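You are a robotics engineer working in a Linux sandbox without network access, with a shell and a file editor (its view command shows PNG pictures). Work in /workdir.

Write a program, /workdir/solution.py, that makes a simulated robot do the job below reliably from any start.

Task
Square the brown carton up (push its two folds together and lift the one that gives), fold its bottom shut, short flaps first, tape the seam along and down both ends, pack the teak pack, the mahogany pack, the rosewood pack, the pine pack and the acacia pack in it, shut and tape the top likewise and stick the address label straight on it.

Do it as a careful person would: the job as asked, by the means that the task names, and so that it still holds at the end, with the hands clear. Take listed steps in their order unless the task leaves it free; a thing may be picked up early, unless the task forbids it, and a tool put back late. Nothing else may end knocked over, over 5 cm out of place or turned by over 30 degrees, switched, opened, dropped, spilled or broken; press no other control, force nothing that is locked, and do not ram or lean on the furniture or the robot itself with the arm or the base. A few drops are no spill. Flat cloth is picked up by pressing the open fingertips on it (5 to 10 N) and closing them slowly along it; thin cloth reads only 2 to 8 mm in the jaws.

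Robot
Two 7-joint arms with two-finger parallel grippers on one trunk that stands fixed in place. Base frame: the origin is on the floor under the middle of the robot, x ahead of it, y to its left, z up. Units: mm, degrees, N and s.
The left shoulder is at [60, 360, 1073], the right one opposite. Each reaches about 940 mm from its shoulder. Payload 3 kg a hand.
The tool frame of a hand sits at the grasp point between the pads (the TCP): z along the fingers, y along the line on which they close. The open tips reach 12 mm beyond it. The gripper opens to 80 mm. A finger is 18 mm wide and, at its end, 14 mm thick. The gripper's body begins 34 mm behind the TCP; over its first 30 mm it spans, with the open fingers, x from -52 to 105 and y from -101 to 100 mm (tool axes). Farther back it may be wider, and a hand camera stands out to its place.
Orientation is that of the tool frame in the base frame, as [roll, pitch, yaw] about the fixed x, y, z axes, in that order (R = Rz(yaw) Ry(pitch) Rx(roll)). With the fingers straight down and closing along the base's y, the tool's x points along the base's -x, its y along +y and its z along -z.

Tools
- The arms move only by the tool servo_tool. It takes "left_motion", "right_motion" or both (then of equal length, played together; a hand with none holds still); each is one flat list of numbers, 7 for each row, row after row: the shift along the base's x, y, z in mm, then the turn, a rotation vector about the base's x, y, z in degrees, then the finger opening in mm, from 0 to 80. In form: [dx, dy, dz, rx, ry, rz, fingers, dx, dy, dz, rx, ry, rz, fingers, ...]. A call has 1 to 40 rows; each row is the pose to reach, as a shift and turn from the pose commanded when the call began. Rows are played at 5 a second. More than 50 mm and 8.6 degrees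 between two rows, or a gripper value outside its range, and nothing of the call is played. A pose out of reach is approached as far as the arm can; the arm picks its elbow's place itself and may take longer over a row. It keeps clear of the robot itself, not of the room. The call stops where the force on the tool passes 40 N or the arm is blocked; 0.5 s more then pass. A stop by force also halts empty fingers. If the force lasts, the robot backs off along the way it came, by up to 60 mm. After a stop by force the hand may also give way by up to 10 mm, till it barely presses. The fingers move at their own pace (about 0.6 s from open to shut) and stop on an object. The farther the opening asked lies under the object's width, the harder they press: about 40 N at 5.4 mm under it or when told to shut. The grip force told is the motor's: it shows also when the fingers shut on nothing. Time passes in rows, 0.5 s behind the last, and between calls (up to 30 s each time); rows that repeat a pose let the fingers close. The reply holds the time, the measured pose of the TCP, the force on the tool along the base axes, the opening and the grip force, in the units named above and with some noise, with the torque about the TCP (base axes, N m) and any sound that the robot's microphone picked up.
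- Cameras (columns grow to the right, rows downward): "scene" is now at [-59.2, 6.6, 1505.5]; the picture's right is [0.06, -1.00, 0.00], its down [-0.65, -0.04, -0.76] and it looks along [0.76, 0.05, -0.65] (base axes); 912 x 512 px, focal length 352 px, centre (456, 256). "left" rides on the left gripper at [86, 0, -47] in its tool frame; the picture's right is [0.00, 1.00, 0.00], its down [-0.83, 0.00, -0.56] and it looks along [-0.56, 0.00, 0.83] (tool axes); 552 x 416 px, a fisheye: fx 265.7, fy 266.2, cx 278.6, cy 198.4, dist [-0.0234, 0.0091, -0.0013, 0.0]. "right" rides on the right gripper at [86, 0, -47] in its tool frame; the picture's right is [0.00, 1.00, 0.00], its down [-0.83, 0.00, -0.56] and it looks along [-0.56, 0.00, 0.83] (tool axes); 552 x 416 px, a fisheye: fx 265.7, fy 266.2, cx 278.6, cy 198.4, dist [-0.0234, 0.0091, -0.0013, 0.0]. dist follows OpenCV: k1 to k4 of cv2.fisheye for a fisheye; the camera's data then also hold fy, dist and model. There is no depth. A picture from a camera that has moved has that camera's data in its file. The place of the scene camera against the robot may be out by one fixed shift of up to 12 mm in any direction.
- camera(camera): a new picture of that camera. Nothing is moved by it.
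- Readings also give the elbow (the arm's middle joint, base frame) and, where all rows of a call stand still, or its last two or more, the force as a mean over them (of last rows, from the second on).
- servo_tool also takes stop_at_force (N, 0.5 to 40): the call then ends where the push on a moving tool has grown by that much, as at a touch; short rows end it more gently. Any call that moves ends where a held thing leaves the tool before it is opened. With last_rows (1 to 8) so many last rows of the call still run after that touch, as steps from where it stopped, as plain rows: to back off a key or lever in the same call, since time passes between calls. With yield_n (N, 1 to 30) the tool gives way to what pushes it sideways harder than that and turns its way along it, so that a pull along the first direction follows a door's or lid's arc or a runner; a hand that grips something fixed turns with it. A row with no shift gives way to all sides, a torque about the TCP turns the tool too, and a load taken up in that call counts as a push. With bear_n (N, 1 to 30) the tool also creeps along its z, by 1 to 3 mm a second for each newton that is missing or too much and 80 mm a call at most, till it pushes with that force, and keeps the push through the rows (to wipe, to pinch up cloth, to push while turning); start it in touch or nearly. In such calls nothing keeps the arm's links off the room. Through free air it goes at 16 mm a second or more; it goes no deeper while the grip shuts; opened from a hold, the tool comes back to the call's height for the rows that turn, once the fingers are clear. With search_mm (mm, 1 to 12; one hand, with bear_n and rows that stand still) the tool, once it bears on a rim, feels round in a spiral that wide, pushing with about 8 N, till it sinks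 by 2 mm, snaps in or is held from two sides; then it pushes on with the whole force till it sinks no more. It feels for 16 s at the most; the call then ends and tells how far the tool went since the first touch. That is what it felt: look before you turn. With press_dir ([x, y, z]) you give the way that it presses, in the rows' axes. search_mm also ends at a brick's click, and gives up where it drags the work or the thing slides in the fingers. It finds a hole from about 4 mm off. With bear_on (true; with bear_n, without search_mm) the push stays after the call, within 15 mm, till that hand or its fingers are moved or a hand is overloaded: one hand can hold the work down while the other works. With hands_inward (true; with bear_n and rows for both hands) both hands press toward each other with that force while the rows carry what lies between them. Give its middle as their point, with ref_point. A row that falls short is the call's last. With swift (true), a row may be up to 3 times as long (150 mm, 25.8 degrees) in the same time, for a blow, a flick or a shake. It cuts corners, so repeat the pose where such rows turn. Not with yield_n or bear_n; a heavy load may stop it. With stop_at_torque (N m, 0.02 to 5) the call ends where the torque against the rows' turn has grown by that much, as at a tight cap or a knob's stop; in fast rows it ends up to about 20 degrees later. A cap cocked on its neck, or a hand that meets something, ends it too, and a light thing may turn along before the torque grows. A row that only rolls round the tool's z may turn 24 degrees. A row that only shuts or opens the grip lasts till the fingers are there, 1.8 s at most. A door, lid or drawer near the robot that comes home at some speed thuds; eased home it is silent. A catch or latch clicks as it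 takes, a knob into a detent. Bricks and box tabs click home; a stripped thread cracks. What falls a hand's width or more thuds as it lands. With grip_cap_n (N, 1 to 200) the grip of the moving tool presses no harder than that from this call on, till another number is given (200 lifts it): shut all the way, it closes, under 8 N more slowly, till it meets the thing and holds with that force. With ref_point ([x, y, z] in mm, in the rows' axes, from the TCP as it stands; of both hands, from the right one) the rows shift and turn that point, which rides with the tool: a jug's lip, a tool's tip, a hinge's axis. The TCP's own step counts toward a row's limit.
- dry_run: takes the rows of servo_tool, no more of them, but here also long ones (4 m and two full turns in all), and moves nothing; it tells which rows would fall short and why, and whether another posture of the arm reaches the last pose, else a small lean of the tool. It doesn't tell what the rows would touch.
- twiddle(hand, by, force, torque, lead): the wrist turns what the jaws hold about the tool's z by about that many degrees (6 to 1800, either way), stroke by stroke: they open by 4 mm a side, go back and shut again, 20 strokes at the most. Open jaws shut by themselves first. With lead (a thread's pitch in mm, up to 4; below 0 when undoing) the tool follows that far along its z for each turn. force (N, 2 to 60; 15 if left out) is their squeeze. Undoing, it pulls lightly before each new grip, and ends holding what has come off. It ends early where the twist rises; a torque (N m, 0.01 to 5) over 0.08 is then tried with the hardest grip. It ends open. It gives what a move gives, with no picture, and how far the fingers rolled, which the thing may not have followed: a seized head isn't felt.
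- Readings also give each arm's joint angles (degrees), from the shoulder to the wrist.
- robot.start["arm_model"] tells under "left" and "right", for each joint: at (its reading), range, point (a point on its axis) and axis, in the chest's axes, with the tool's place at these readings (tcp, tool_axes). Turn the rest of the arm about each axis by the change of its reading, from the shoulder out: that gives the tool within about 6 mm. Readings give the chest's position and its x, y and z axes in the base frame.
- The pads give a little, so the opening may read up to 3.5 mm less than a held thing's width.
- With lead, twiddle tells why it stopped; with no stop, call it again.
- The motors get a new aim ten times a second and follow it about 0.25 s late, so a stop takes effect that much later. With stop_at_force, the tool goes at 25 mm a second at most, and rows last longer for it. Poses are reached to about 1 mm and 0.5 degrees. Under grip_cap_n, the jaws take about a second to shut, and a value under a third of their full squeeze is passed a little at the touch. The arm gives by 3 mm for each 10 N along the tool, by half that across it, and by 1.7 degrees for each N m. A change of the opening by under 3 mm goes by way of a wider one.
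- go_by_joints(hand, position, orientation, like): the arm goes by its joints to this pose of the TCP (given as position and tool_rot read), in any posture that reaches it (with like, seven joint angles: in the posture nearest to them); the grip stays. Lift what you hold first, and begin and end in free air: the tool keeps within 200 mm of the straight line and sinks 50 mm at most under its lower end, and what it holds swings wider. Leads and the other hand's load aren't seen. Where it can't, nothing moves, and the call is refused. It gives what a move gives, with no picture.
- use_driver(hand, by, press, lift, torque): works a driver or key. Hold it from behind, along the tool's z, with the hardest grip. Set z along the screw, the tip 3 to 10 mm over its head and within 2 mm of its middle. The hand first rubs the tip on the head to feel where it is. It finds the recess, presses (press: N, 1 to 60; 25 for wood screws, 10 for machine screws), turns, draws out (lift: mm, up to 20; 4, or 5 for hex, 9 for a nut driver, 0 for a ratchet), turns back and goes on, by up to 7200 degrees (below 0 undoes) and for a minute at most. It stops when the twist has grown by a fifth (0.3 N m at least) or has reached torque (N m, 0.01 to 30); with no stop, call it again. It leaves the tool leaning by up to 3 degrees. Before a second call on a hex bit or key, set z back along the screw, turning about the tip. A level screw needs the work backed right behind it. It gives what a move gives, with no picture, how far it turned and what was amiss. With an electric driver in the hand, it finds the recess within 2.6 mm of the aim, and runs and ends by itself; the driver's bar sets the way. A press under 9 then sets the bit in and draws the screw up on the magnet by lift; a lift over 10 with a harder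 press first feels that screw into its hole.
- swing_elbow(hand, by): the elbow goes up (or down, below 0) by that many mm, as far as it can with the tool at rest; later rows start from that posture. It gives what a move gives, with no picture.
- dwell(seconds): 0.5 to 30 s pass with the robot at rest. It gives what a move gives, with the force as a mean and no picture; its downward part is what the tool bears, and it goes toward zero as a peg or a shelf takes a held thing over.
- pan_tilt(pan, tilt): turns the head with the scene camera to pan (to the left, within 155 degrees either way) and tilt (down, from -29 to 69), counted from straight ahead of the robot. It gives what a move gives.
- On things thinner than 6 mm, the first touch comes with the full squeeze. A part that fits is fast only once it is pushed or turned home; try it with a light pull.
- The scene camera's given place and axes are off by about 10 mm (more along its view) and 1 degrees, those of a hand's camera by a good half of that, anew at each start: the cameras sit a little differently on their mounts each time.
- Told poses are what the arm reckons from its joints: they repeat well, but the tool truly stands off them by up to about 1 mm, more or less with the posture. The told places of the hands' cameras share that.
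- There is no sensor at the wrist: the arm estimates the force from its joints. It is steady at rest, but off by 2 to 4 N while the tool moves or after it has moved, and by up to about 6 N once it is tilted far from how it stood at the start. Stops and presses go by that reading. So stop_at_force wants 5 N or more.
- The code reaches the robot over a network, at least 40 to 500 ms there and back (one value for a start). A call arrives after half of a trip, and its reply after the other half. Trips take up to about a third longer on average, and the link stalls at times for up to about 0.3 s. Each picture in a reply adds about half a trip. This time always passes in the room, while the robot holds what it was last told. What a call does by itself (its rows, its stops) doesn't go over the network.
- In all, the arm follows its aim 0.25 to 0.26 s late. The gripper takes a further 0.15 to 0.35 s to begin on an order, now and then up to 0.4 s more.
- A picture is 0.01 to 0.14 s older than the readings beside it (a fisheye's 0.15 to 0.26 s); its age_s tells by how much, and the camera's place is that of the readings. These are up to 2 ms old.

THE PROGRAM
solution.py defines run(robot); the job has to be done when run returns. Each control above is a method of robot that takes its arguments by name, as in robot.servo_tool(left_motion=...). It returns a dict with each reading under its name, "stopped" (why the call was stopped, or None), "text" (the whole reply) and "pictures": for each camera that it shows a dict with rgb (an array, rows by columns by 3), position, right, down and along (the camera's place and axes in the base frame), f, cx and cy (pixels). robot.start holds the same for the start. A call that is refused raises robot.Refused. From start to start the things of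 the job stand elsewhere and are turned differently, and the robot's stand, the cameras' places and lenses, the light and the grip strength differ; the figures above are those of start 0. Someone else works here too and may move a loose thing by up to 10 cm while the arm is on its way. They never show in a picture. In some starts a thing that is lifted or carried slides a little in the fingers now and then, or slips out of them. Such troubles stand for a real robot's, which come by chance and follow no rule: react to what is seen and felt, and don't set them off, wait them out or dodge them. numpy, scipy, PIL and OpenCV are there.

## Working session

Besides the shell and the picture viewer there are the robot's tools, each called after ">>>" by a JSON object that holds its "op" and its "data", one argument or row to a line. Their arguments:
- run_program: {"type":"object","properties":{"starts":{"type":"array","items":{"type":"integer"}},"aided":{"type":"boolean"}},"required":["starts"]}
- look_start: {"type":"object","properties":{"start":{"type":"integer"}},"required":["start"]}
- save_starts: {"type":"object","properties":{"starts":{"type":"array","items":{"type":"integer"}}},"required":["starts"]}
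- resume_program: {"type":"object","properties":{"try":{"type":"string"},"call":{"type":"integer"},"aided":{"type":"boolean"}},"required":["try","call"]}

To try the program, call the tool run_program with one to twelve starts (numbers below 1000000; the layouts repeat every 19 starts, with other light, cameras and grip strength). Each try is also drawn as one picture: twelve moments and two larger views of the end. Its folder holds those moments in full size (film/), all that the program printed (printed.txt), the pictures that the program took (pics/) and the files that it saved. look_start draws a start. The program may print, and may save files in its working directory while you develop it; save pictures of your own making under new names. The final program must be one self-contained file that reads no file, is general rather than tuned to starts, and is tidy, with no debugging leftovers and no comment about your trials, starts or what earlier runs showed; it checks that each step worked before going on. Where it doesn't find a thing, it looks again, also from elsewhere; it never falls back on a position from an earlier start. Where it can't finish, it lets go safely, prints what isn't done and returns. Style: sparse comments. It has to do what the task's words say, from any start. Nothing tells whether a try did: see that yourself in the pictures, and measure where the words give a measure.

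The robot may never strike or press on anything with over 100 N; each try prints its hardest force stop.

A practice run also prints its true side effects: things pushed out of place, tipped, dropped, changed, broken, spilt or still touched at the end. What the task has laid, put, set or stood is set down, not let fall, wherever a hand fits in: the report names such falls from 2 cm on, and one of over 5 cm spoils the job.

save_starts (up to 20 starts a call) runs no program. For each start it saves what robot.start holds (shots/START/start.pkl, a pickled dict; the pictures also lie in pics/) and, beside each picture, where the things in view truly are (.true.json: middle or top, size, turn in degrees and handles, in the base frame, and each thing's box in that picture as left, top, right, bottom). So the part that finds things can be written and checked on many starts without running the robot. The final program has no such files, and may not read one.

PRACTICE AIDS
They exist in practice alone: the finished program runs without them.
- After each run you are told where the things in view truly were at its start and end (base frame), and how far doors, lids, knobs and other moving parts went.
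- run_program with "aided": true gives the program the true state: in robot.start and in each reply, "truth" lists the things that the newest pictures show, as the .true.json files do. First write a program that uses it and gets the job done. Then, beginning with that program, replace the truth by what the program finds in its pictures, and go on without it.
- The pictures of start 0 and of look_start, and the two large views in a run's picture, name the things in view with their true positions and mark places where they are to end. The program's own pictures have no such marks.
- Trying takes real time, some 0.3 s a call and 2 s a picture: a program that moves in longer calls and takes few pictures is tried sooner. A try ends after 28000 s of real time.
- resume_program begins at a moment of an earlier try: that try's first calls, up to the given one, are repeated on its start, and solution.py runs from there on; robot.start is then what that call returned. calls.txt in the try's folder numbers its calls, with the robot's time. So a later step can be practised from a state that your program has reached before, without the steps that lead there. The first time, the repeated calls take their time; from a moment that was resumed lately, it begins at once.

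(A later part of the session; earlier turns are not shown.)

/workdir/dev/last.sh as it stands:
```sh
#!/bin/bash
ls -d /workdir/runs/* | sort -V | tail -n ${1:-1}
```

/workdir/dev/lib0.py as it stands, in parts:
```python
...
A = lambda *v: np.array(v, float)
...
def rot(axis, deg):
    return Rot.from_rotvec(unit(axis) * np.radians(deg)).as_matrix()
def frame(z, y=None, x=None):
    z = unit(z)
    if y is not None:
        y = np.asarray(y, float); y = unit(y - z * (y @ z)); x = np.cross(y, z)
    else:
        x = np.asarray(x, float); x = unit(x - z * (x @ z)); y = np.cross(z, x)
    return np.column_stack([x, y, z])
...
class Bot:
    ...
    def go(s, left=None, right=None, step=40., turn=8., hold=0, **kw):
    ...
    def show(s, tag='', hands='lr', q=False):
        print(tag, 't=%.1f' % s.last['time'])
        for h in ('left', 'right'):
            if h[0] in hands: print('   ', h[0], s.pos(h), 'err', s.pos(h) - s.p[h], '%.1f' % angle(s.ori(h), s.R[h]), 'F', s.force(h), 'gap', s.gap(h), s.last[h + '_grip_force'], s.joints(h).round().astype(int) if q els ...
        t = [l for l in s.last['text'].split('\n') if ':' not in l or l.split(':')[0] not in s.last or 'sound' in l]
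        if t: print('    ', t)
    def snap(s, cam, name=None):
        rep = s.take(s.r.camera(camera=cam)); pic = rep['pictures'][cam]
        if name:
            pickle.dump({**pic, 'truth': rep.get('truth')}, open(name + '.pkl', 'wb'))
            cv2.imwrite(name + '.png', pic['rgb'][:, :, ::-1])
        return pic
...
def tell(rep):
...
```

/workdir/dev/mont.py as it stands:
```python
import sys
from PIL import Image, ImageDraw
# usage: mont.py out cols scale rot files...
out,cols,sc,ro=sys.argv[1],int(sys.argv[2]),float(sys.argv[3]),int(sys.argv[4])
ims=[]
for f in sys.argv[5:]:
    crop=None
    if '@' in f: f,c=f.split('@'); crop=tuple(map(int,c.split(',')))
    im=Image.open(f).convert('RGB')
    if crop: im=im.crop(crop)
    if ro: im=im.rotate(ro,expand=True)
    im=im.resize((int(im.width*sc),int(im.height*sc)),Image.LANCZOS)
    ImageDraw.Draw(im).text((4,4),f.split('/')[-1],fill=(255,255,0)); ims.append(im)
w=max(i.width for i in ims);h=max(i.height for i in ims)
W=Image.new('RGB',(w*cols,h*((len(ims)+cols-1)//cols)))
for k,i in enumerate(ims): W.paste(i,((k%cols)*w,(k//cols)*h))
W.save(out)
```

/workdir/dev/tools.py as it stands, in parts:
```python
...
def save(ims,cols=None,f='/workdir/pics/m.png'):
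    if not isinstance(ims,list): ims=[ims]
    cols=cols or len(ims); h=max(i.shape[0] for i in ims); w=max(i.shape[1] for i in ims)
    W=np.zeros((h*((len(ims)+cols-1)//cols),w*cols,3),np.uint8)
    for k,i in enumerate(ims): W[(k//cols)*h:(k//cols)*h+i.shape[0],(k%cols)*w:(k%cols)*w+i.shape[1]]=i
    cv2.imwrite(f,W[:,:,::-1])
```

View /workdir/pics/m.png

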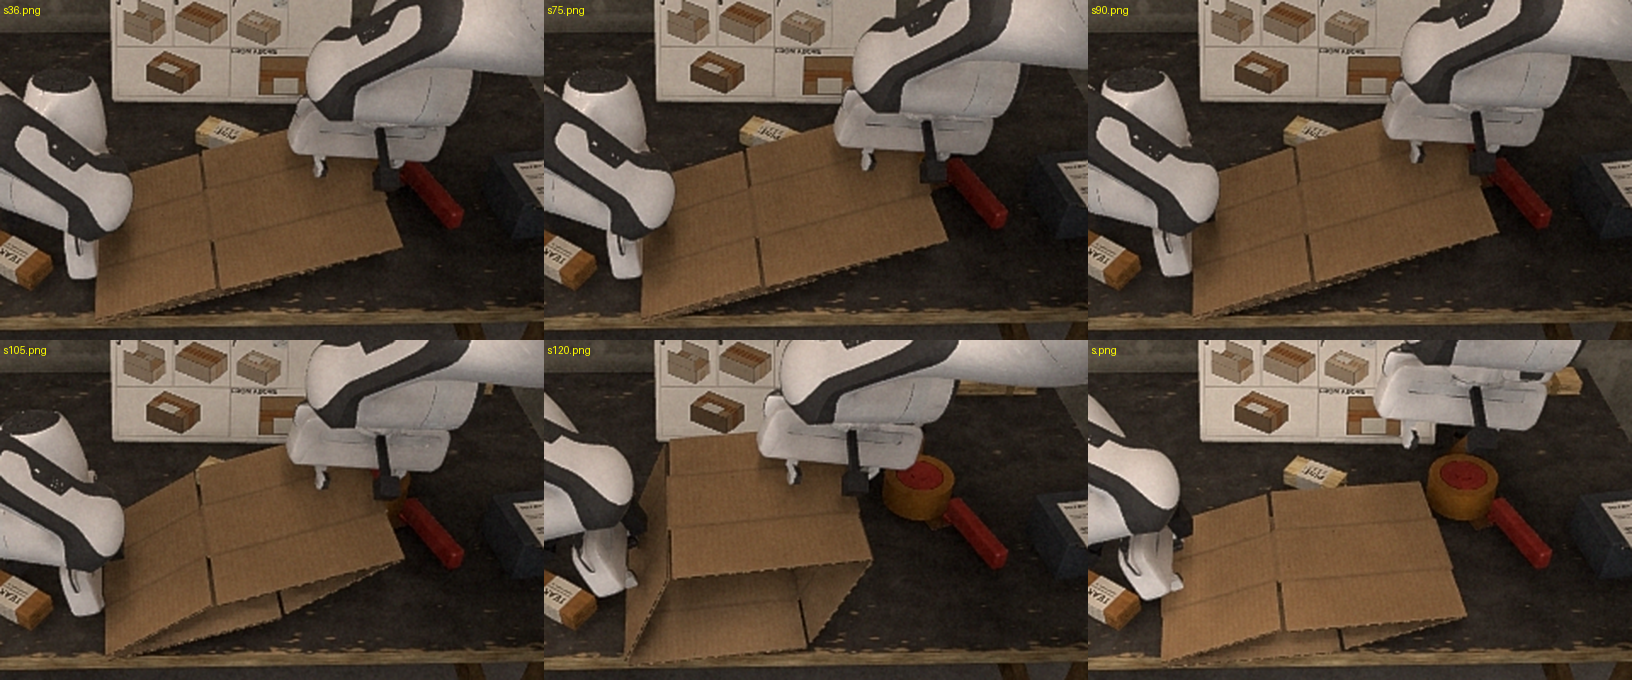

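```bash
cd /workdir/dev && cat > e4.py <<'EOF'
sin=lambda d: np.sin(np.radians(d)); cos=lambda d: np.cos(np.radians(d))
def run(robot):
    b = Bot(robot)
    o=A(659,60,740); e=rot(Z,95)@X; f=rot(Z,5)@X
    al=12; G=60; T0=17
    RR=frame(-Z*cos(al)+e*sin(al),x=-f)
    def L(a,t):
        R=frame(-Z*cos(t)-e*sin(t),x=e)
        return (o+e*a+Z*(1+18*sin(t))-R@A(-9,0,12),R,60)
    def Rt(c,z):
        return (o+e*c+Z*z-RR@A(0,-G/2,2),RR,G)
    up=lambda p,d:(p[0]+Z*d,p[1],p[2])
    c0=-120-170*cos(T0); z0=5.5+170*sin(T0)
    b.go(left=[up(L(126,5),100),up(L(126,5),20)],right=[up(Rt(c0-7,z0),100),up(Rt(c0-7,z0),20)])
    b.go(left=L(126,5),right=Rt(c0-7,z0),step=8,hold=2); b.show('down')
    pre=lambda t: np.interp(t,[6,12,25,75,90],[16,9,3.5,3,1])
    T1=76
    def st(t):
        s=170*(cos(T0)-cos(min(t,T1)))
        tl=np.interp(t,[35,62,76],[5,14,22])
        back=np.interp(t,[76,90,100,140],[0,22,70,190])
        dn=np.interp(t,[40,70,90,110,130],[0,7,7,4,2])
        return up(L(120-s-pre(t)+back,tl),np.interp(t,[90,110],[0,50])), Rt(-120-170*cos(t)+pre(t)-s-np.interp(t,[90,130],[0,8]),5.5+170*sin(t)-dn)
    for t0,t1,d in ((16,36,2),(36,60,3),(60,75,3),(75,90,3),(90,105,3),(105,120,3)):
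        S=[st(t) for t in np.arange(t0+d,t1+.1,d)]
        r=b.go(left=[s[0] for s in S],right=[s[1] for s in S],hold=2); b.show(t1); b.snap('scene','s%d'%t1); tell(b.last)
        if r['stopped']: return
    b.go(right=[up(st(t)[1],12) for t in range(117,59,-3)]+[up(st(60)[1],80)]); b.snap('scene','s'); tell(b.last)
    robot.dwell(seconds=10); b.snap('scene'); tell(b.last)
EOF
cat lib0.py e4.py > ../solution.py
```

```text
(no output)
```

>>> {"op": "resume_program", "data": {
  "try": "runs/009_start10",
  "call": 21,
  "aided": true
}}

```text
start 10: the program ran to its end; ended at 50 s after 8 calls; force stops 6, the hardest at 40 N; side effects: sample carton right is still touched; sample carton back is still touched; sample carton left is still touched; picture: runs/010_start10/film.png
truly, at the start (base frame, mm): brown carton middle [659.0, 54.0, 742.0], turned -85.0 degrees; teak pack middle [621.0, 258.0, 754.0], turned 57.0 degrees; brown carton inside top [615.0, 50.0, 828.0], turned -85.0 degrees; mahogany pack middle [859.0, 233.0, 754.0], turned 117.0 degrees; rosewood pack middle [889.0, 369.0, 754.0], turned 131.0 degrees; pine pack middle [882.0, -46.0, 754.0], turned 58.0 degrees; acacia pack middle [605.0, 427.0, 754.0], turned 75.0 degrees; address label middle [688.0, -508.0, 815.0], turned -82.0 degrees; brown carton back bottom flap middle [580.0, -123.0, 752.0], turned to 0.0 degrees (shut 90.0, open 0.0); brown carton right bottom flap middle [587.0, -158.0, 745.0], turned to -0.0 degrees (shut 90.0, open 0.0); brown carton back wall middle [673.0, -115.0, 752.0], turned to 178.0 degrees (shut 90.0, open 0.0); brown carton back top flap middle [767.0, -108.0, 752.0], turned to 0.0 degrees (shut 90.0, open 0.0); brown carton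 front bottom flap middle [566.0, 46.0, 742.0], turned to 0.0 degrees (shut 90.0, open 0.0); brown carton left bottom flap middle [567.0, 82.0, 749.0], turned to 0.0 degrees (shut 90.0, open 0.0); brown carton left wall middle [656.0, 89.0, 749.0], turned to 2.0 degrees (shut 90.0, open 0.0); red tape gun middle [807.0, -302.0, 769.0], turned 20.0 degrees
truly, at the end (base frame, mm): brown carton middle [667.0, -20.0, 743.0], turned -85.0 degrees; teak pack middle [621.0, 258.0, 754.0], turned 57.0 degrees; brown carton inside top [623.0, -25.0, 829.0], turned -85.0 degrees; mahogany pack middle [859.0, 233.0, 754.0], turned 117.0 degrees; rosewood pack middle [889.0, 369.0, 754.0], turned 131.0 degrees; pine pack middle [882.0, -46.0, 754.0], turned 58.0 degrees; acacia pack middle [605.0, 427.0, 754.0], turned 75.0 degrees; address label middle [688.0, -508.0, 815.0], turned -82.0 degrees; brown carton left wall middle [660.0, 61.0, 821.0], turned to 62.2 degrees (shut 90.0, open 0.0); brown carton right wall middle [682.0, -181.0, 818.0], turned to 62.2 degrees (shut 90.0, open 0.0); brown carton back wall middle [674.0, -100.0, 896.0], turned to 117.8 degrees (shut 90.0, open 0.0); brown carton left bottom flap middle [570.0, 53.0, 821.0], turned to 0.0 degrees (shut 90.0, open 0.0); brown carton left top flap middle [749.0, 69.0, 821.0], turned to 0.0 degrees (shut 90.0, open 0.0); brown carton right bottom flap middle [592.0, -189.0, 818.0], turned to -0.1 degrees (shut 90.0, open 0.0); brown carton right top flap middle [771.0, -173.0, 818.0], turned to -0.1 degrees (shut 90.0, open 0.0); brown carton back bottom flap middle [581.0, -108.0, 896.0], turned to 0.2 degrees (shut 90.0, open 0.0)
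truly, parts that move: brown carton back bottom flap turns from 90 (shut) to 0 (open) degrees: 0 at the start, 0 to 0.2 on the way, 0.2 at the end; brown carton right bottom flap turns from 90 (shut) to 0 (open) degrees: -0 at the start, -0.1 to -0 on the way, -0.1 at the end; brown carton back wall turns from 90 (shut) to 0 (open) degrees: 178 at the start, 115.8 to 178 on the way, 117.8 at the end; brown carton back top flap turns from 90 (shut) to 0 (open) degrees: 0 at the start, 0 to 0.1 on the way, 0.1 at the end; brown carton front bottom flap turns from 90 (shut) to 0 (open) degrees: 0 at the start, 0 to 0.1 on the way, 0.1 at the end; brown carton left bottom flap turns from 90 (shut) to 0 (open) degrees: 0 at the start, 0 to 0 on the way, 0 at the end; brown carton left wall turns from 90 (shut) to 0 (open) degrees: 2 at the start, 2 to 64.2 on the way, 62.2 at the end; brown carton left top flap turns from 90 (shut) to 0 (open) degrees: 0 at the start, 0 to 0 on the way, 0 at the end
down t=42.5
    l [647.5 195.1 754. ] err [ 0.4 -0.4  0.3] 0.3 F [1.4 0.5 0.6] gap 60.1 0.0 
    r [ 681.6 -199.5  803.4] err [-0.1  0.2  0. ] 0.2 F [-2.1  0.1  1.9] gap 60.1 0.0 
36 t=45.5
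    l [650.1 165.2 753.3] err [-0.   3.9 -0.5] 0.5 F [-0.3  9.2  1.6] gap 60.1 0.1 
    r [ 681.9 -192.3  855.7] err [ 1.1 -3.   2.1] 0.2 F [-1.  -5.9  5.6] gap 61.1 2.3 
    T: C [662.0, 36.0, 742.0] yaw -85.0 tilt 0; back B 0; back T 0; back wall 143; front B 0; in [618.0, 32.0, 828.0] -85.0; left B 0; left T 0; left wall 37; right B -0
60 t=48.5
    l [654.7 115.8 754.2] err [ 0.1  5.2 -0.6] 0.3 F [ 0.7 10.1  0.5] gap 59.5 0.1 
    r [ 682.3 -192.8  901.5] err [ 1.5 -3.3  5.2] 0.4 F [-2.6 -5.5 10.3] gap 61.9 3.8 
    T: C [667.0, -16.0, 743.0] yaw -85.0 tilt 1; back B 0; back T 0; back wall 119; in [623.0, -21.0, 830.0] -85.0; left B 0; left T 0; left wall 61; right B -0; right wall 61
  stopped: stopped in row 2 (left hand): the force on the tool passed its limit at 40 N (the readings are from after the stop); the commanded pose is now the measured one
75 t=49.9
    l [654.9 112.2 754.3] err [0. 0. 0.] 0.0 F [-1.1  0.8  1.2] gap 60.1 0.9 
    r [ 682.  -194.   903.4] err [0. 0. 0.] 0.0 F [-1.5 -0.6  2.5] gap 60.8 1.9 
    T: C [667.0, -20.0, 743.0] yaw -85.0 tilt 0; back B 0; back T 0; back wall 118; in [623.0, -25.0, 829.0] -85.0; left B 0; left T 0; left wall 62; right B -0; right wall 62
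```

```bash
cd /workdir/dev; R=$(./last.sh); C=@330,150,650,350; python3 mont.py ../pics/m.png 2 2.2 0 $R/s60.png$C $R/s75.png$C; ls $R/pics | tail -8; python3 -c "
from PIL import Image
a=Image.open('../pics/m.png'); b=Image.open('$R/film.png').crop((640,600,1280,1000))
W=Image.new('RGB',(a.width,a.height+400)); W.paste(a,(0,0)); W.paste(b,(0,a.height)); W.save('../pics/m.png')"
```

```text
028_scene.json
028_scene.png
033_scene.json
033_scene.png
035_scene.json
035_scene.png
037_scene.json
037_scene.png
```

View /workdir/pics/m.png

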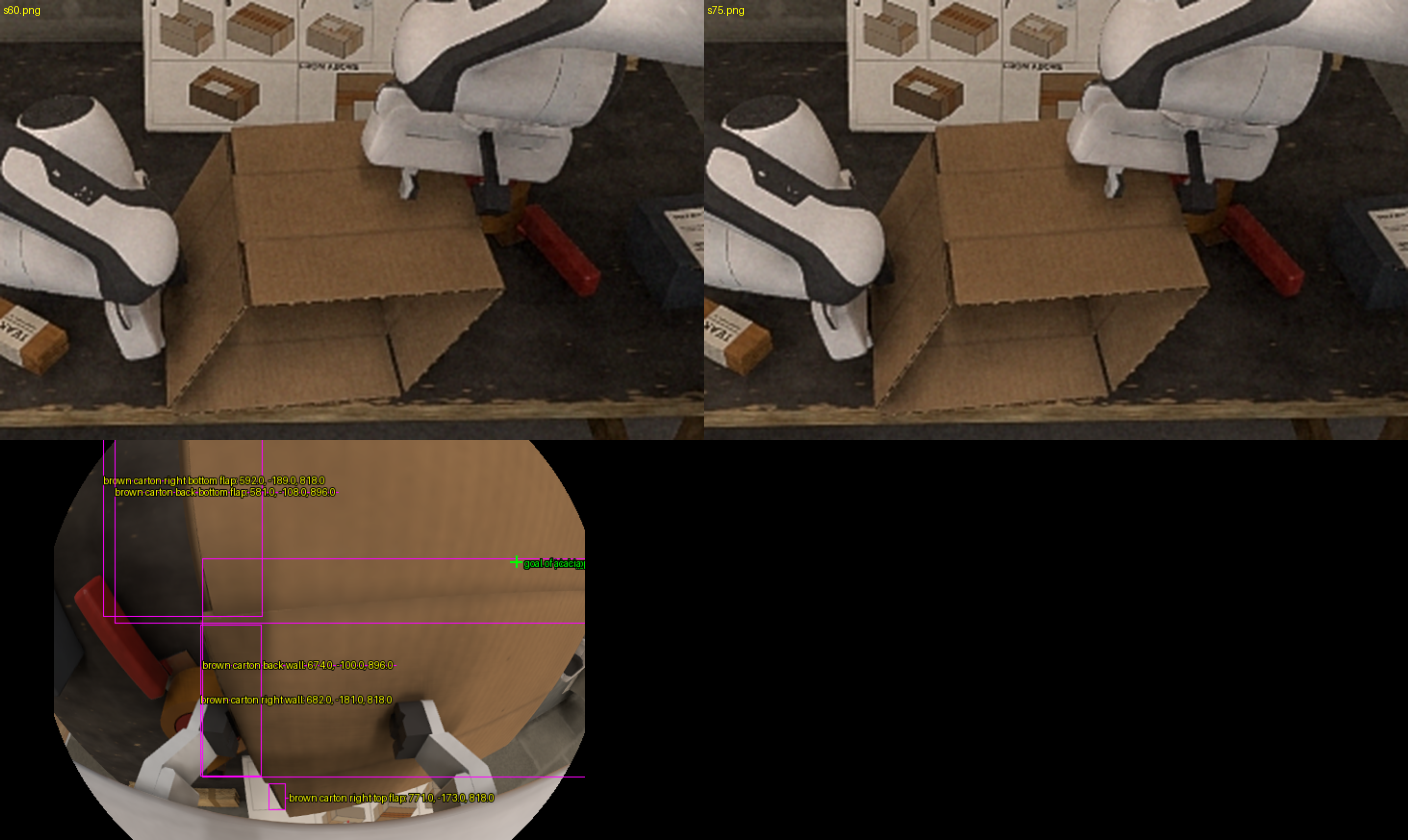

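```bash
cd /workdir/dev && tail -8 $(./last.sh)/calls.txt && python3 - <<'EOF'
s=open('e4.py').read()
i=s.index("    b.go(left=[up(L(126"); j=s.index("    pre=lambda")
s=s[:i]+s[j:]
i=s.index("    for t0,t1,d in")
s=s[:i]+"""    l,r=st(60)
    for h,p in (('left',l),('right',r)): b.p[h],b.R[h],b.g[h]=p
    s=170*(cos(T0)-cos(60))
    for tl in (17,21,25):
        b.go(left=L(120-s-3,tl),turn=2,hold=3); b.show(tl); print(b.last['left_torque'])
    for t in (62,64,66,68,70,72,74,76):
        s=170*(cos(T0)-cos(t))
        r=b.go(left=L(120-s-3,25),right=st(t)[1],step=3,hold=2); b.show(t); print(b.last['left_torque'])
        if r['stopped']: break
    b.snap('scene','s'); tell(b.last)
"""
open('e5.py','w').write(s)
EOF
cat lib0.py e5.py > ../solution.py
```

```text
22 40.8 s servo_tool
23 42.5 s servo_tool
24 45.5 s servo_tool
25 45.7 s camera
26 48.5 s servo_tool
27 48.7 s camera
28 49.9 s servo_tool
29 50.1 s camera
```

>>> {"op": "resume_program", "data": {
  "try": "runs/010_start10",
  "call": 27,
  "aided": true
}}

```text
start 10: the program ran to its end; ended at 63 s after 10 calls; force stops 1, the hardest at 40 N; side effects: sample carton right is still touched; sample carton back is still touched; sample carton left is still touched; picture: runs/011_start10/film.png
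truly, at the start (base frame, mm): brown carton middle [659.0, 54.0, 742.0], turned -85.0 degrees; teak pack middle [621.0, 258.0, 754.0], turned 57.0 degrees; brown carton inside top [615.0, 50.0, 828.0], turned -85.0 degrees; mahogany pack middle [859.0, 233.0, 754.0], turned 117.0 degrees; rosewood pack middle [889.0, 369.0, 754.0], turned 131.0 degrees; pine pack middle [882.0, -46.0, 754.0], turned 58.0 degrees; acacia pack middle [605.0, 427.0, 754.0], turned 75.0 degrees; address label middle [688.0, -508.0, 815.0], turned -82.0 degrees; brown carton back bottom flap middle [580.0, -123.0, 752.0], turned to 0.0 degrees (shut 90.0, open 0.0); brown carton right bottom flap middle [587.0, -158.0, 745.0], turned to -0.0 degrees (shut 90.0, open 0.0); brown carton back wall middle [673.0, -115.0, 752.0], turned to 178.0 degrees (shut 90.0, open 0.0); brown carton back top flap middle [767.0, -108.0, 752.0], turned to 0.0 degrees (shut 90.0, open 0.0); brown carton front bottom flap middle [566.0, 46.0, 742.0], turned to 0.0 degrees (shut 90.0, open 0.0); brown carton left bottom flap middle [567.0, 82.0, 749.0], turned to 0.0 degrees (shut 90.0, open 0.0); brown carton left wall middle [656.0, 89.0, 749.0], turned to 2.0 degrees (shut 90.0, open 0.0); red tape gun middle [807.0, -302.0, 769.0], turned 20.0 degrees
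truly, at the end (base frame, mm): brown carton middle [670.0, -46.0, 745.0], turned -85.0 degrees; teak pack middle [621.0, 258.0, 754.0], turned 57.0 degrees; brown carton inside top [626.0, -52.0, 831.0], turned -85.0 degrees; mahogany pack middle [859.0, 233.0, 754.0], turned 117.0 degrees; pine pack middle [882.0, -46.0, 754.0], turned 58.0 degrees; acacia pack middle [605.0, 427.0, 754.0], turned 75.0 degrees; address label middle [688.0, -508.0, 815.0], turned -82.0 degrees; brown carton left wall middle [661.0, 49.0, 831.0], turned to 73.4 degrees (shut 90.0, open 0.0); brown carton right wall middle [684.0, -194.0, 824.0], turned to 73.4 degrees (shut 90.0, open 0.0); brown carton back wall middle [675.0, -98.0, 910.0], turned to 106.6 degrees (shut 90.0, open 0.0); brown carton left bottom flap middle [572.0, 41.0, 831.0], turned to 0.0 degrees (shut 90.0, open 0.0); brown carton left top flap middle [751.0, 57.0, 831.0], turned to 0.0 degrees (shut 90.0, open 0.0); brown carton right bottom flap middle [594.0, -202.0, 824.0], turned to -0.1 degrees (shut 90.0, open 0.0); brown carton right top flap middle [773.0, -185.0, 824.0], turned to -0.1 degrees (shut 90.0, open 0.0); brown carton back bottom flap middle [581.0, -107.0, 910.0], turned to 0.2 degrees (shut 90.0, open 0.0); brown carton back top flap middle [768.0, -90.0, 910.0], turned to 0.1 degrees (shut 90.0, open 0.0)
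truly, parts that move: brown carton back bottom flap turns from 90 (shut) to 0 (open) degrees: 0 at the start, 0 to 0.2 on the way, 0.2 at the end; brown carton right bottom flap turns from 90 (shut) to 0 (open) degrees: -0 at the start, -0.1 to -0 on the way, -0.1 at the end; brown carton back wall turns from 90 (shut) to 0 (open) degrees: 178 at the start, 106.6 to 178 on the way, 106.6 at the end; brown carton back top flap turns from 90 (shut) to 0 (open) degrees: 0 at the start, 0 to 0.1 on the way, 0.1 at the end; brown carton front bottom flap turns from 90 (shut) to 0 (open) degrees: 0 at the start, 0 to 0.1 on the way, 0.1 at the end; brown carton left bottom flap turns from 90 (shut) to 0 (open) degrees: 0 at the start, 0 to 0 on the way, 0 at the end; brown carton left wall turns from 90 (shut) to 0 (open) degrees: 2 at the start, 2 to 73.4 on the way, 73.4 at the end; brown carton left top flap turns from 90 (shut) to 0 (open) degrees: 0 at the start, 0 to 0 on the way, 0 at the end
17 t=50.5
    l [654.6 115.4 754.3] err [ 0.1  4.1 -0.8] 0.4 F [-1.8  7.5 -0.2] gap 59.8 0.0 
    r [ 682.3 -192.7  901.9] err [ 1.5 -3.2  5.6] 0.5 F [-2.1 -4.8 10.4] gap 61.9 4.1 
[0.44, -0.13, -0.15]
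21 t=52.2
    l [654.6 115.7 754.9] err [ 0.1  3.8 -0.5] 0.4 F [0.3 5.6 1.7] gap 59.8 0.1 
    r [ 682.3 -192.6  902. ] err [ 1.5 -3.1  5.7] 0.6 F [-1.8 -4.9 11.3] gap 61.9 4.2 
[0.23, -0.04, -0.11]
25 t=53.9
    l [654.9 115.9 755.3] err [ 0.5  3.4 -0.4] 0.6 F [-0.5  5.6  0.8] gap 59.8 0.0 
    r [ 682.3 -193.   902.2] err [ 1.5 -3.5  5.9] 0.8 F [-1.3 -6.6 12.1] gap 61.9 3.5 
[0.71, -0.11, -0.23]
62 t=55.4
    l [655.2 112.5 754.9] err [ 0.3  5.2 -0.8] 0.3 F [-0.9 11.   1.5] gap 59.8 0.0 
    r [ 682.2 -192.8  904. ] err [ 1.4 -3.2  5.3] 0.7 F [-1.  -6.2 12.1] gap 61.9 4.2 
[0.05, 0.05, -0.3]
64 t=56.9
    l [655.6 107.8 755. ] err [ 0.3  5.8 -0.7] 0.3 F [-1.5  9.6  1.5] gap 59.8 0.0 
    r [ 682.  -192.5  907. ] err [ 1.2 -2.9  6.1] 0.7 F [-1.4 -7.4 12.4] gap 61.9 4.4 
[0.35, -0.01, -0.28]
66 t=58.3
    l [656.3 101.8 755. ] err [ 0.5  5.1 -0.7] 0.3 F [-1.5 11.  -0.7] gap 59.8 0.1 
    r [ 682.6 -192.1  909.7] err [ 1.8 -2.5  6.8] 0.7 F [-0.7 -8.8 12.4] gap 61.9 4.0 
[0.21, 0.04, -0.13]
68 t=59.8
    l [656.5  96.8 754.9] err [ 0.2  5.6 -0.8] 0.4 F [-1.9 11.4 -0.3] gap 59.5 0.0 
    r [ 682.9 -191.8  912. ] err [ 2.1 -2.2  7.2] 0.7 F [-2.2 -5.6 13. ] gap 61.9 4.3 
[0.14, 0.04, -0.04]
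70 t=61.3
    l [656.9  91.  754.9] err [ 0.1  5.3 -0.8] 0.3 F [ 0.   9.7 -1.1] gap 59.5 0.1 
    r [ 682.7 -192.1  914.2] err [ 1.9 -2.5  7.8] 0.7 F [-0.7 -6.6 13.5] gap 61.9 4.4 
[0.17, 0.13, -0.4]
  stopped: stopped in row 3 (left hand): the force on the tool passed its limit at 40 N (the readings are from after the stop); the commanded pose is now the measured one
72 t=62.5
    l [656.9  87.1 755.2] err [0. 0. 0.] 0.0 F [-2.1 -0.7  0.3] gap 59.8 0.0 
    r [ 682.5 -192.9  916. ] err [0. 0. 0.] 0.0 F [-1.1 -1.1  1.9] gap 61.1 1.8 
[0.13, 0.03, -0.24]
    T: C [670.0, -46.0, 745.0] yaw -85.0 tilt 1; back B 0; back T 0; back wall 107; in [626.0, -52.0, 831.0] -85.0; left B 0; left T 0; left wall 73; right B -0; right wall 73
```

```bash
cd /workdir/dev
cat > sq.py <<'EOF'
sin=lambda d: np.sin(np.radians(d)); cos=lambda d: np.cos(np.radians(d))
lerp=np.interp
def up(p,d): return (p[0]+Z*d,)+tuple(p[1:])
class Tube:
    def __init__(s,o,yaw):
        s.o=o; s.f=rot(Z,yaw)@X; s.e=rot(Z,yaw)@Y
    def side(s,sg,a,z,t,g,df=0):
        R=frame(-Z*cos(t)-sg*s.e*sin(t),x=sg*s.e)
        return (s.o+s.e*a+s.f*df+Z*z-R@A(-9,0,12),R,g)
    def cradle(s,c,z,ph,th,pre,dn):
        e=s.e*cos(ph)+Z*sin(ph); n=Z*cos(ph)-s.e*sin(ph)
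        R=frame(-n*cos(12)+e*sin(12),x=-s.f)
        de=-3.5*sin(th)+(9-3.5*cos(th))*.21 if th<78 else 9*cos(th)/sin(th)-3.5/sin(th)
        return (s.o+s.e*c+Z*z+e*(de+pre)-n*(9+dn)-R@A(0,-30,12),R,60)
def pass1(b,T,top=60):
    def st(t,pre):
        s=170*(cos(2)-cos(t))*.7
        tl=lerp(t,[40,60],[5,18])
        return T.side(1,120+3.5*sin(t)-s-pre,1+18*sin(tl),tl,60), T.side(-1,-120-170*cos(t)-s+pre-1.5,170*sin(t)-1,-12,30,-8)
    l,r=st(2,-6)
    b.go(left=[up(l,150),up(l,20)],right=[up(r,150),up(r,20)])
    b.go(left=l,right=r,step=8)
    pre=lambda t: lerp(t,[4,10,22],[16,9,3])
    l,r=st(2,16); b.go(left=l,right=r,step=4,hold=2); b.show('squeeze')
    S=[st(t,pre(t)) for t in (3,4,5,6,7,8,10,12,14)]
    b.go(left=[s[0] for s in S],right=[s[1] for s in S],hold=1); b.show(14); b.snap('left'); tell(b.last)
    S=[st(t,pre(t)) for t in np.arange(17,top+.1,3)]
    b.go(left=[s[0] for s in S],right=[s[1] for s in S],hold=1); b.show(top); b.snap('left'); tell(b.last)
    S=[st(t,lerp(t,[10,30],[-6,0])) for t in np.arange(top-4,9,-4)]
    b.go(left=[s[0] for s in S]+[S[-1][0]],right=[s[1] for s in S]+[(S[-1][1][0]-T.e*4+Z*60,)]); b.snap('left'); tell(b.last)
def pass2(b,T,g0,top):
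    def st(g,pre=None,dn=None):
        if pre is None: pre=lerp(g,[12,25,80,92],[7,3,2.5,1])
        if dn is None: dn=lerp(g,[75,88,110,130],[1,7,5,3])
        bb=-120-170*(cos(g0)-cos(min(g,75)))
        ph=lerp(g,[25,75,88,100],[0,12,12,0]); th=g+ph
        pl=lerp(g,[25,75,88],[0,12,12])
        t=max(5+pl,min(g,88)-40)
        l=T.side(1,bb+240*cos(pl)+3.5*sin(th)-pre+4*sin(t)*-1,2.6+240*sin(pl),t,60)
        return l,T.cradle(bb-170*cos(g),3.5+170*sin(g),ph,th,pre,dn)
    l,r=st(g0,-6,-3)
    b.go(left=[up(l,20),l],right=[up(r,70),up(r,20),r],step=25)
    for G in (np.arange(g0,50,3),np.arange(52,77,3),np.arange(79,89,3)):
        S=[st(g) for g in G]
        rep=b.go(left=[s[0] for s in S],right=[s[1] for s in S],hold=1); b.show(G[-1]); b.snap('scene','p%d'%G[-1]); tell(b.last)
        if rep['stopped']: return
    l=S[-1][0]
    b.go(left=[(l[0]-Z*15,),(l[0]-Z*20+T.e*8,),(l[0]-Z*15+T.e*25,),(l[0]+Z*30+T.e*50,),(l[0]+Z*100+T.e*150,)],right=[st(90)[1],st(93)[1],st(96)[1],st(100)[1],st(100)[1]],step=12); b.show('over'); b.snap('scene','q'); tell(b.last)
    return st
def over(b,st,a,top):
    b.go(right=[st(g)[1] for g in np.arange(a,top+.1,2.5)],hold=2); b.show(top,'r'); b.snap('right'); tell(b.last)
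    b.go(right=[st(g,-2,-2)[1] for g in np.arange(top,69,-5)]+[up(st(70,-8,-2)[1],50)]); b.snap('right'); tell(b.last)
EOF
cat > e6.py <<'EOF'
def true(b,n): return next(t for t in b.last['truth'] if t['name']==n)
def run(robot):
    b=Bot(robot)
    pass1(b,Tube(A(659,54,740),5))
    c=true(b,'brown carton'); g0=true(b,'brown carton left wall')['now']
    st=pass2(b,Tube(A(*c['centre'][:2],740),c['yaw']+90),g0,120)
    if st: over(b,st,100,120); b.snap('scene','r')
EOF
cat lib0.py sq.py e6.py > ../solution.py
```

```text
(no output)
```

>>> {"op": "run_program", "data": {
  "starts": [10],
  "aided": true
}}

```text
start 10: the program ran to its end; ended at 43 s after 23 calls; force stops 0; side effects: none; picture: runs/012_start10/film.png
truly, at the start (base frame, mm): brown carton middle [659.0, 54.0, 742.0], turned -85.0 degrees; teak pack middle [621.0, 258.0, 754.0], turned 57.0 degrees; brown carton inside top [615.0, 50.0, 828.0], turned -85.0 degrees; mahogany pack middle [859.0, 233.0, 754.0], turned 117.0 degrees; rosewood pack middle [889.0, 369.0, 754.0], turned 131.0 degrees; pine pack middle [882.0, -46.0, 754.0], turned 58.0 degrees; acacia pack middle [605.0, 427.0, 754.0], turned 75.0 degrees; address label middle [688.0, -508.0, 815.0], turned -82.0 degrees; brown carton back bottom flap middle [580.0, -123.0, 752.0], turned to 0.0 degrees (shut 90.0, open 0.0); brown carton right bottom flap middle [587.0, -158.0, 745.0], turned to -0.0 degrees (shut 90.0, open 0.0); brown carton back wall middle [673.0, -115.0, 752.0], turned to 178.0 degrees (shut 90.0, open 0.0); brown carton back top flap middle [767.0, -108.0, 752.0], turned to 0.0 degrees (shut 90.0, open 0.0); brown carton front bottom flap middle [566.0, 46.0, 742.0], turned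 to 0.0 degrees (shut 90.0, open 0.0); brown carton left bottom flap middle [567.0, 82.0, 749.0], turned to 0.0 degrees (shut 90.0, open 0.0); brown carton left wall middle [656.0, 89.0, 749.0], turned to 2.0 degrees (shut 90.0, open 0.0); red tape gun middle [807.0, -302.0, 769.0], turned 20.0 degrees
truly, at the end (base frame, mm): brown carton middle [672.0, -73.0, 742.0], turned -85.0 degrees; teak pack middle [621.0, 258.0, 754.0], turned 57.0 degrees; mahogany pack middle [859.0, 233.0, 754.0], turned 117.0 degrees; rosewood pack middle [889.0, 369.0, 754.0], turned 131.0 degrees; pine pack middle [882.0, -46.0, 754.0], turned 58.0 degrees; acacia pack middle [605.0, 427.0, 754.0], turned 75.0 degrees; address label middle [688.0, -508.0, 815.0], turned -82.0 degrees; brown carton back wall middle [680.0, -167.0, 887.0], turned to 123.9 degrees (shut 90.0, open 0.0); brown carton back bottom flap middle [587.0, -176.0, 887.0], turned to 0.0 degrees (shut 90.0, open 0.0); brown carton back top flap middle [774.0, -159.0, 887.0], turned to 0.0 degrees (shut 90.0, open 0.0); brown carton right wall middle [687.0, -241.0, 813.0], turned to 56.1 degrees (shut 90.0, open 0.0); brown carton right bottom flap middle [597.0, -249.0, 813.0], turned to -0.0 degrees (shut 90.0, open 0.0); brown carton left wall middle [666.0, 1.0, 815.0], turned to 56.1 degrees (shut 90.0, open 0.0); brown carton left bottom flap middle [576.0, -7.0, 815.0], turned to 0.0 degrees (shut 90.0, open 0.0); brown carton left top flap middle [755.0, 9.0, 815.0], turned to 0.0 degrees (shut 90.0, open 0.0); red tape gun middle [807.0, -302.0, 769.0], turned 20.0 degrees
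truly, parts that move: brown carton back bottom flap turns from 90 (shut) to 0 (open) degrees: 0 at the start, 0 to 0 on the way, 0 at the end; brown carton right bottom flap turns from 90 (shut) to 0 (open) degrees: -0 at the start, -0 to -0 on the way, -0 at the end; brown carton back wall turns from 90 (shut) to 0 (open) degrees: 178 at the start, 59 to 178 on the way, 123.9 at the end; brown carton back top flap turns from 90 (shut) to 0 (open) degrees: 0 at the start, 0 to 0 on the way, 0 at the end; brown carton front bottom flap turns from 90 (shut) to 0 (open) degrees: 0 at the start, 0 to 0.1 on the way, 0.1 at the end; brown carton left bottom flap turns from 90 (shut) to 0 (open) degrees: 0 at the start, 0 to 0 on the way, 0 at the end; brown carton left wall turns from 90 (shut) to 0 (open) degrees: 2 at the start, 2 to 121 on the way, 56.1 at the end; brown carton left top flap turns from 90 (shut) to 0 (open) degrees: 0 at the start, 0 to 0 on the way, 0 at the end
 back wall 166; front B 0; front T 0; in [616.0, 48.0, 828.0] -85.0; left B 0; left T 0; left wall 14; right B -0
60 t=14.4
    l [652.7 129.9 754.6] err [ 0.2  1.7 -0.5] 0.3 F [0.2 3.3 1.4] gap 60.1 0.1 
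    r [ 675.8 -217.2  900.3] err [ 1.2 -1.5  2. ] 0.3 F [-0.4 -3.7  3.8] gap 30.2 0.4 
    T: C [665.0, -2.0, 744.0] yaw -85.0 tilt 1; back B 0; back wall 119; front B 0; front T 0; in [621.0, -7.0, 831.0] -85.0; left B 0; left T 0; left wall 61; right B -0
    T: C [661.0, 46.0, 742.0] yaw -85.0 tilt 0; back B 0; back wall 167; front B 0; front T 0; in [617.0, 42.0, 828.0] -85.0; left B 0; left T 0; left wall 13; right B -0
48.8 t=25.6
    l [654.7 122.2 775.9] err [ 0.3  1.1 -0.7] 0.1 F [ 0.5  3.5 -0.1] gap 60.1 0.1 
    r [ 684.2 -214.1  883.8] err [ 0.7 -2.6  1.6] 0.3 F [-1.7 -4.5  3.9] gap 61.1 2.8 
    T: C [666.0, -8.0, 754.0] yaw -85.0 tilt 6; back B 0; back T 0; back wall 126; in [623.0, -20.0, 840.0] -85.0; left B 0; left T 0; left wall 54; right B -0; right wall 54
76 t=28.6
    l [661.1  52.5 797.2] err [0.6 0.6 0.3] 0.1 F [ 1.3  2.3 -0.7] gap 60.1 0.0 
    r [ 684.7 -212.9  923.5] err [ 1.1 -1.   2.3] 0.2 F [-1.7 -3.   5.6] gap 61.4 3.0 
    T: C [673.0, -78.0, 767.0] yaw -85.0 tilt 12; back B 0; back T 0; back wall 91; in [630.0, -100.0, 852.0] -85.0; left B 0; left T 0; left wall 89; right B -0; right wall 89
88 t=30.6
    l [660.2  53.1 793.3] err [-0.2  0.2 -0.5] 0.1 F [ 0.3  2.6 -1. ] gap 60.1 0.7 
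    r [ 681.8 -178.8  927. ] err [ 1.2 -0.2  6.8] 0.4 F [-4.  -3.8 13.5] gap 62.4 5.4 
    T: C [673.0, -79.0, 766.0] yaw -85.0 tilt 12; back B 0; back T 0; back wall 79; in [630.0, -101.0, 851.0] -85.0; left B 0; left T 0; left wall 101; right B -0; right wall 101
over t=35.8
    l [646.4 201.4 894.1] err [-0.9 -0.9  0.3] 0.1 F [ 0.3 -2.   1.6] gap 60.1 0.0 
    r [ 678.2 -141.7  919.3] err [0.7 1.1 5.3] 0.8 F [-3.2 -0.7 12. ] gap 60.6 0.8 
    T: C [673.0, -75.0, 742.0] yaw -85.0 tilt 0; back B 0; back T 0; back wall 79; in [628.0, -79.0, 828.0] -85.0; left B 0; left T 0; left wall 101; right B -0; right wall 101
120 t=39.0
    r [673.2 -89.8 898.3] err [0.2 1.8 2.6] 0.4 F [0.5 3.  7.9] gap 61.1 2.9 
    T: C [673.0, -75.0, 742.0] yaw -85.0 tilt 0; back B 0; back T 0; back wall 59; front B 0; left B 0; left T 0; left wall 121; right B -0; right T -0; right wall 121
    T: C [672.0, -73.0, 742.0] yaw -85.0 tilt 0; back B 0; back T 0; back wall 123; gun [807.0, -302.0, 769.0] 20.0 0; left B 0; left T 0; left wall 57; right B -0; right wall 57
```

```bash
cd /workdir/dev; R=$(./last.sh); head -12 $R/printed.txt
```

```text
squeeze t=7.5
    l [649.4 182.4 753.3] err [ 0.3 14.7 -0.4] 1.0 F [-4.5 28.   3.8] gap 60.1 0.0 
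    r [ 677.4 -242.9  758.4] err [  1.8 -15.6  -0.1] 0.8 F [  1.6 -29.2   3.8] gap 29.9 0.1 
14 t=10.2
    l [649.1 180.2 753. ] err [ 0.6  6.3 -0.7] 0.5 F [-2.5 12.2  3.7] gap 60.1 0.1 
    r [ 676.9 -240.5  793.9] err [ 0.7 -5.7  0.2] 0.4 F [ -1.  -11.4   2. ] gap 29.9 0.1 
    T: C [661.0, 51.0, 742.0] yaw -85.0 tilt 0; back B 0; back wall 166; front B 0; front T 0; in [616.0, 48.0, 828.0] -85.0; left B 0; left T 0; left wall 14; right B -0
60 t=14.4
    l [652.7 129.9 754.6] err [ 0.2  1.7 -0.5] 0.3 F [0.2 3.3 1.4] gap 60.1 0.1 
    r [ 675.8 -217.2  900.3] err [ 1.2 -1.5  2. ] 0.3 F [-0.4 -3.7  3.8] gap 30.2 0.4 
    T: C [665.0, -2.0, 744.0] yaw -85.0 tilt 1; back B 0; back wall 119; front B 0; front T 0; in [621.0, -7.0, 831.0] -85.0; left B 0; left T 0; left wall 61; right B -0
    T: C [661.0, 46.0, 742.0] yaw -85.0 tilt 0; back B 0; back wall 167; front B 0; front T 0; in [617.0, 42.0, 828.0] -85.0; left B 0; left T 0; left wall 13; right B -0
```

```bash
cd /workdir; ls; ls dev runs
```

```text
dev
pics
runs
shots
solution.py
start0
dev:
e1.py
e2.py
e3.py
e4.py
e5.py
e6.py
last.sh
lib0.py
mont.py
sq.py
tools.py

runs:
002_start6
003_start6
004_start6
005_start6
006_start10
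007_start10
008_start10
009_start10
010_start10
011_start10
012_start10
```

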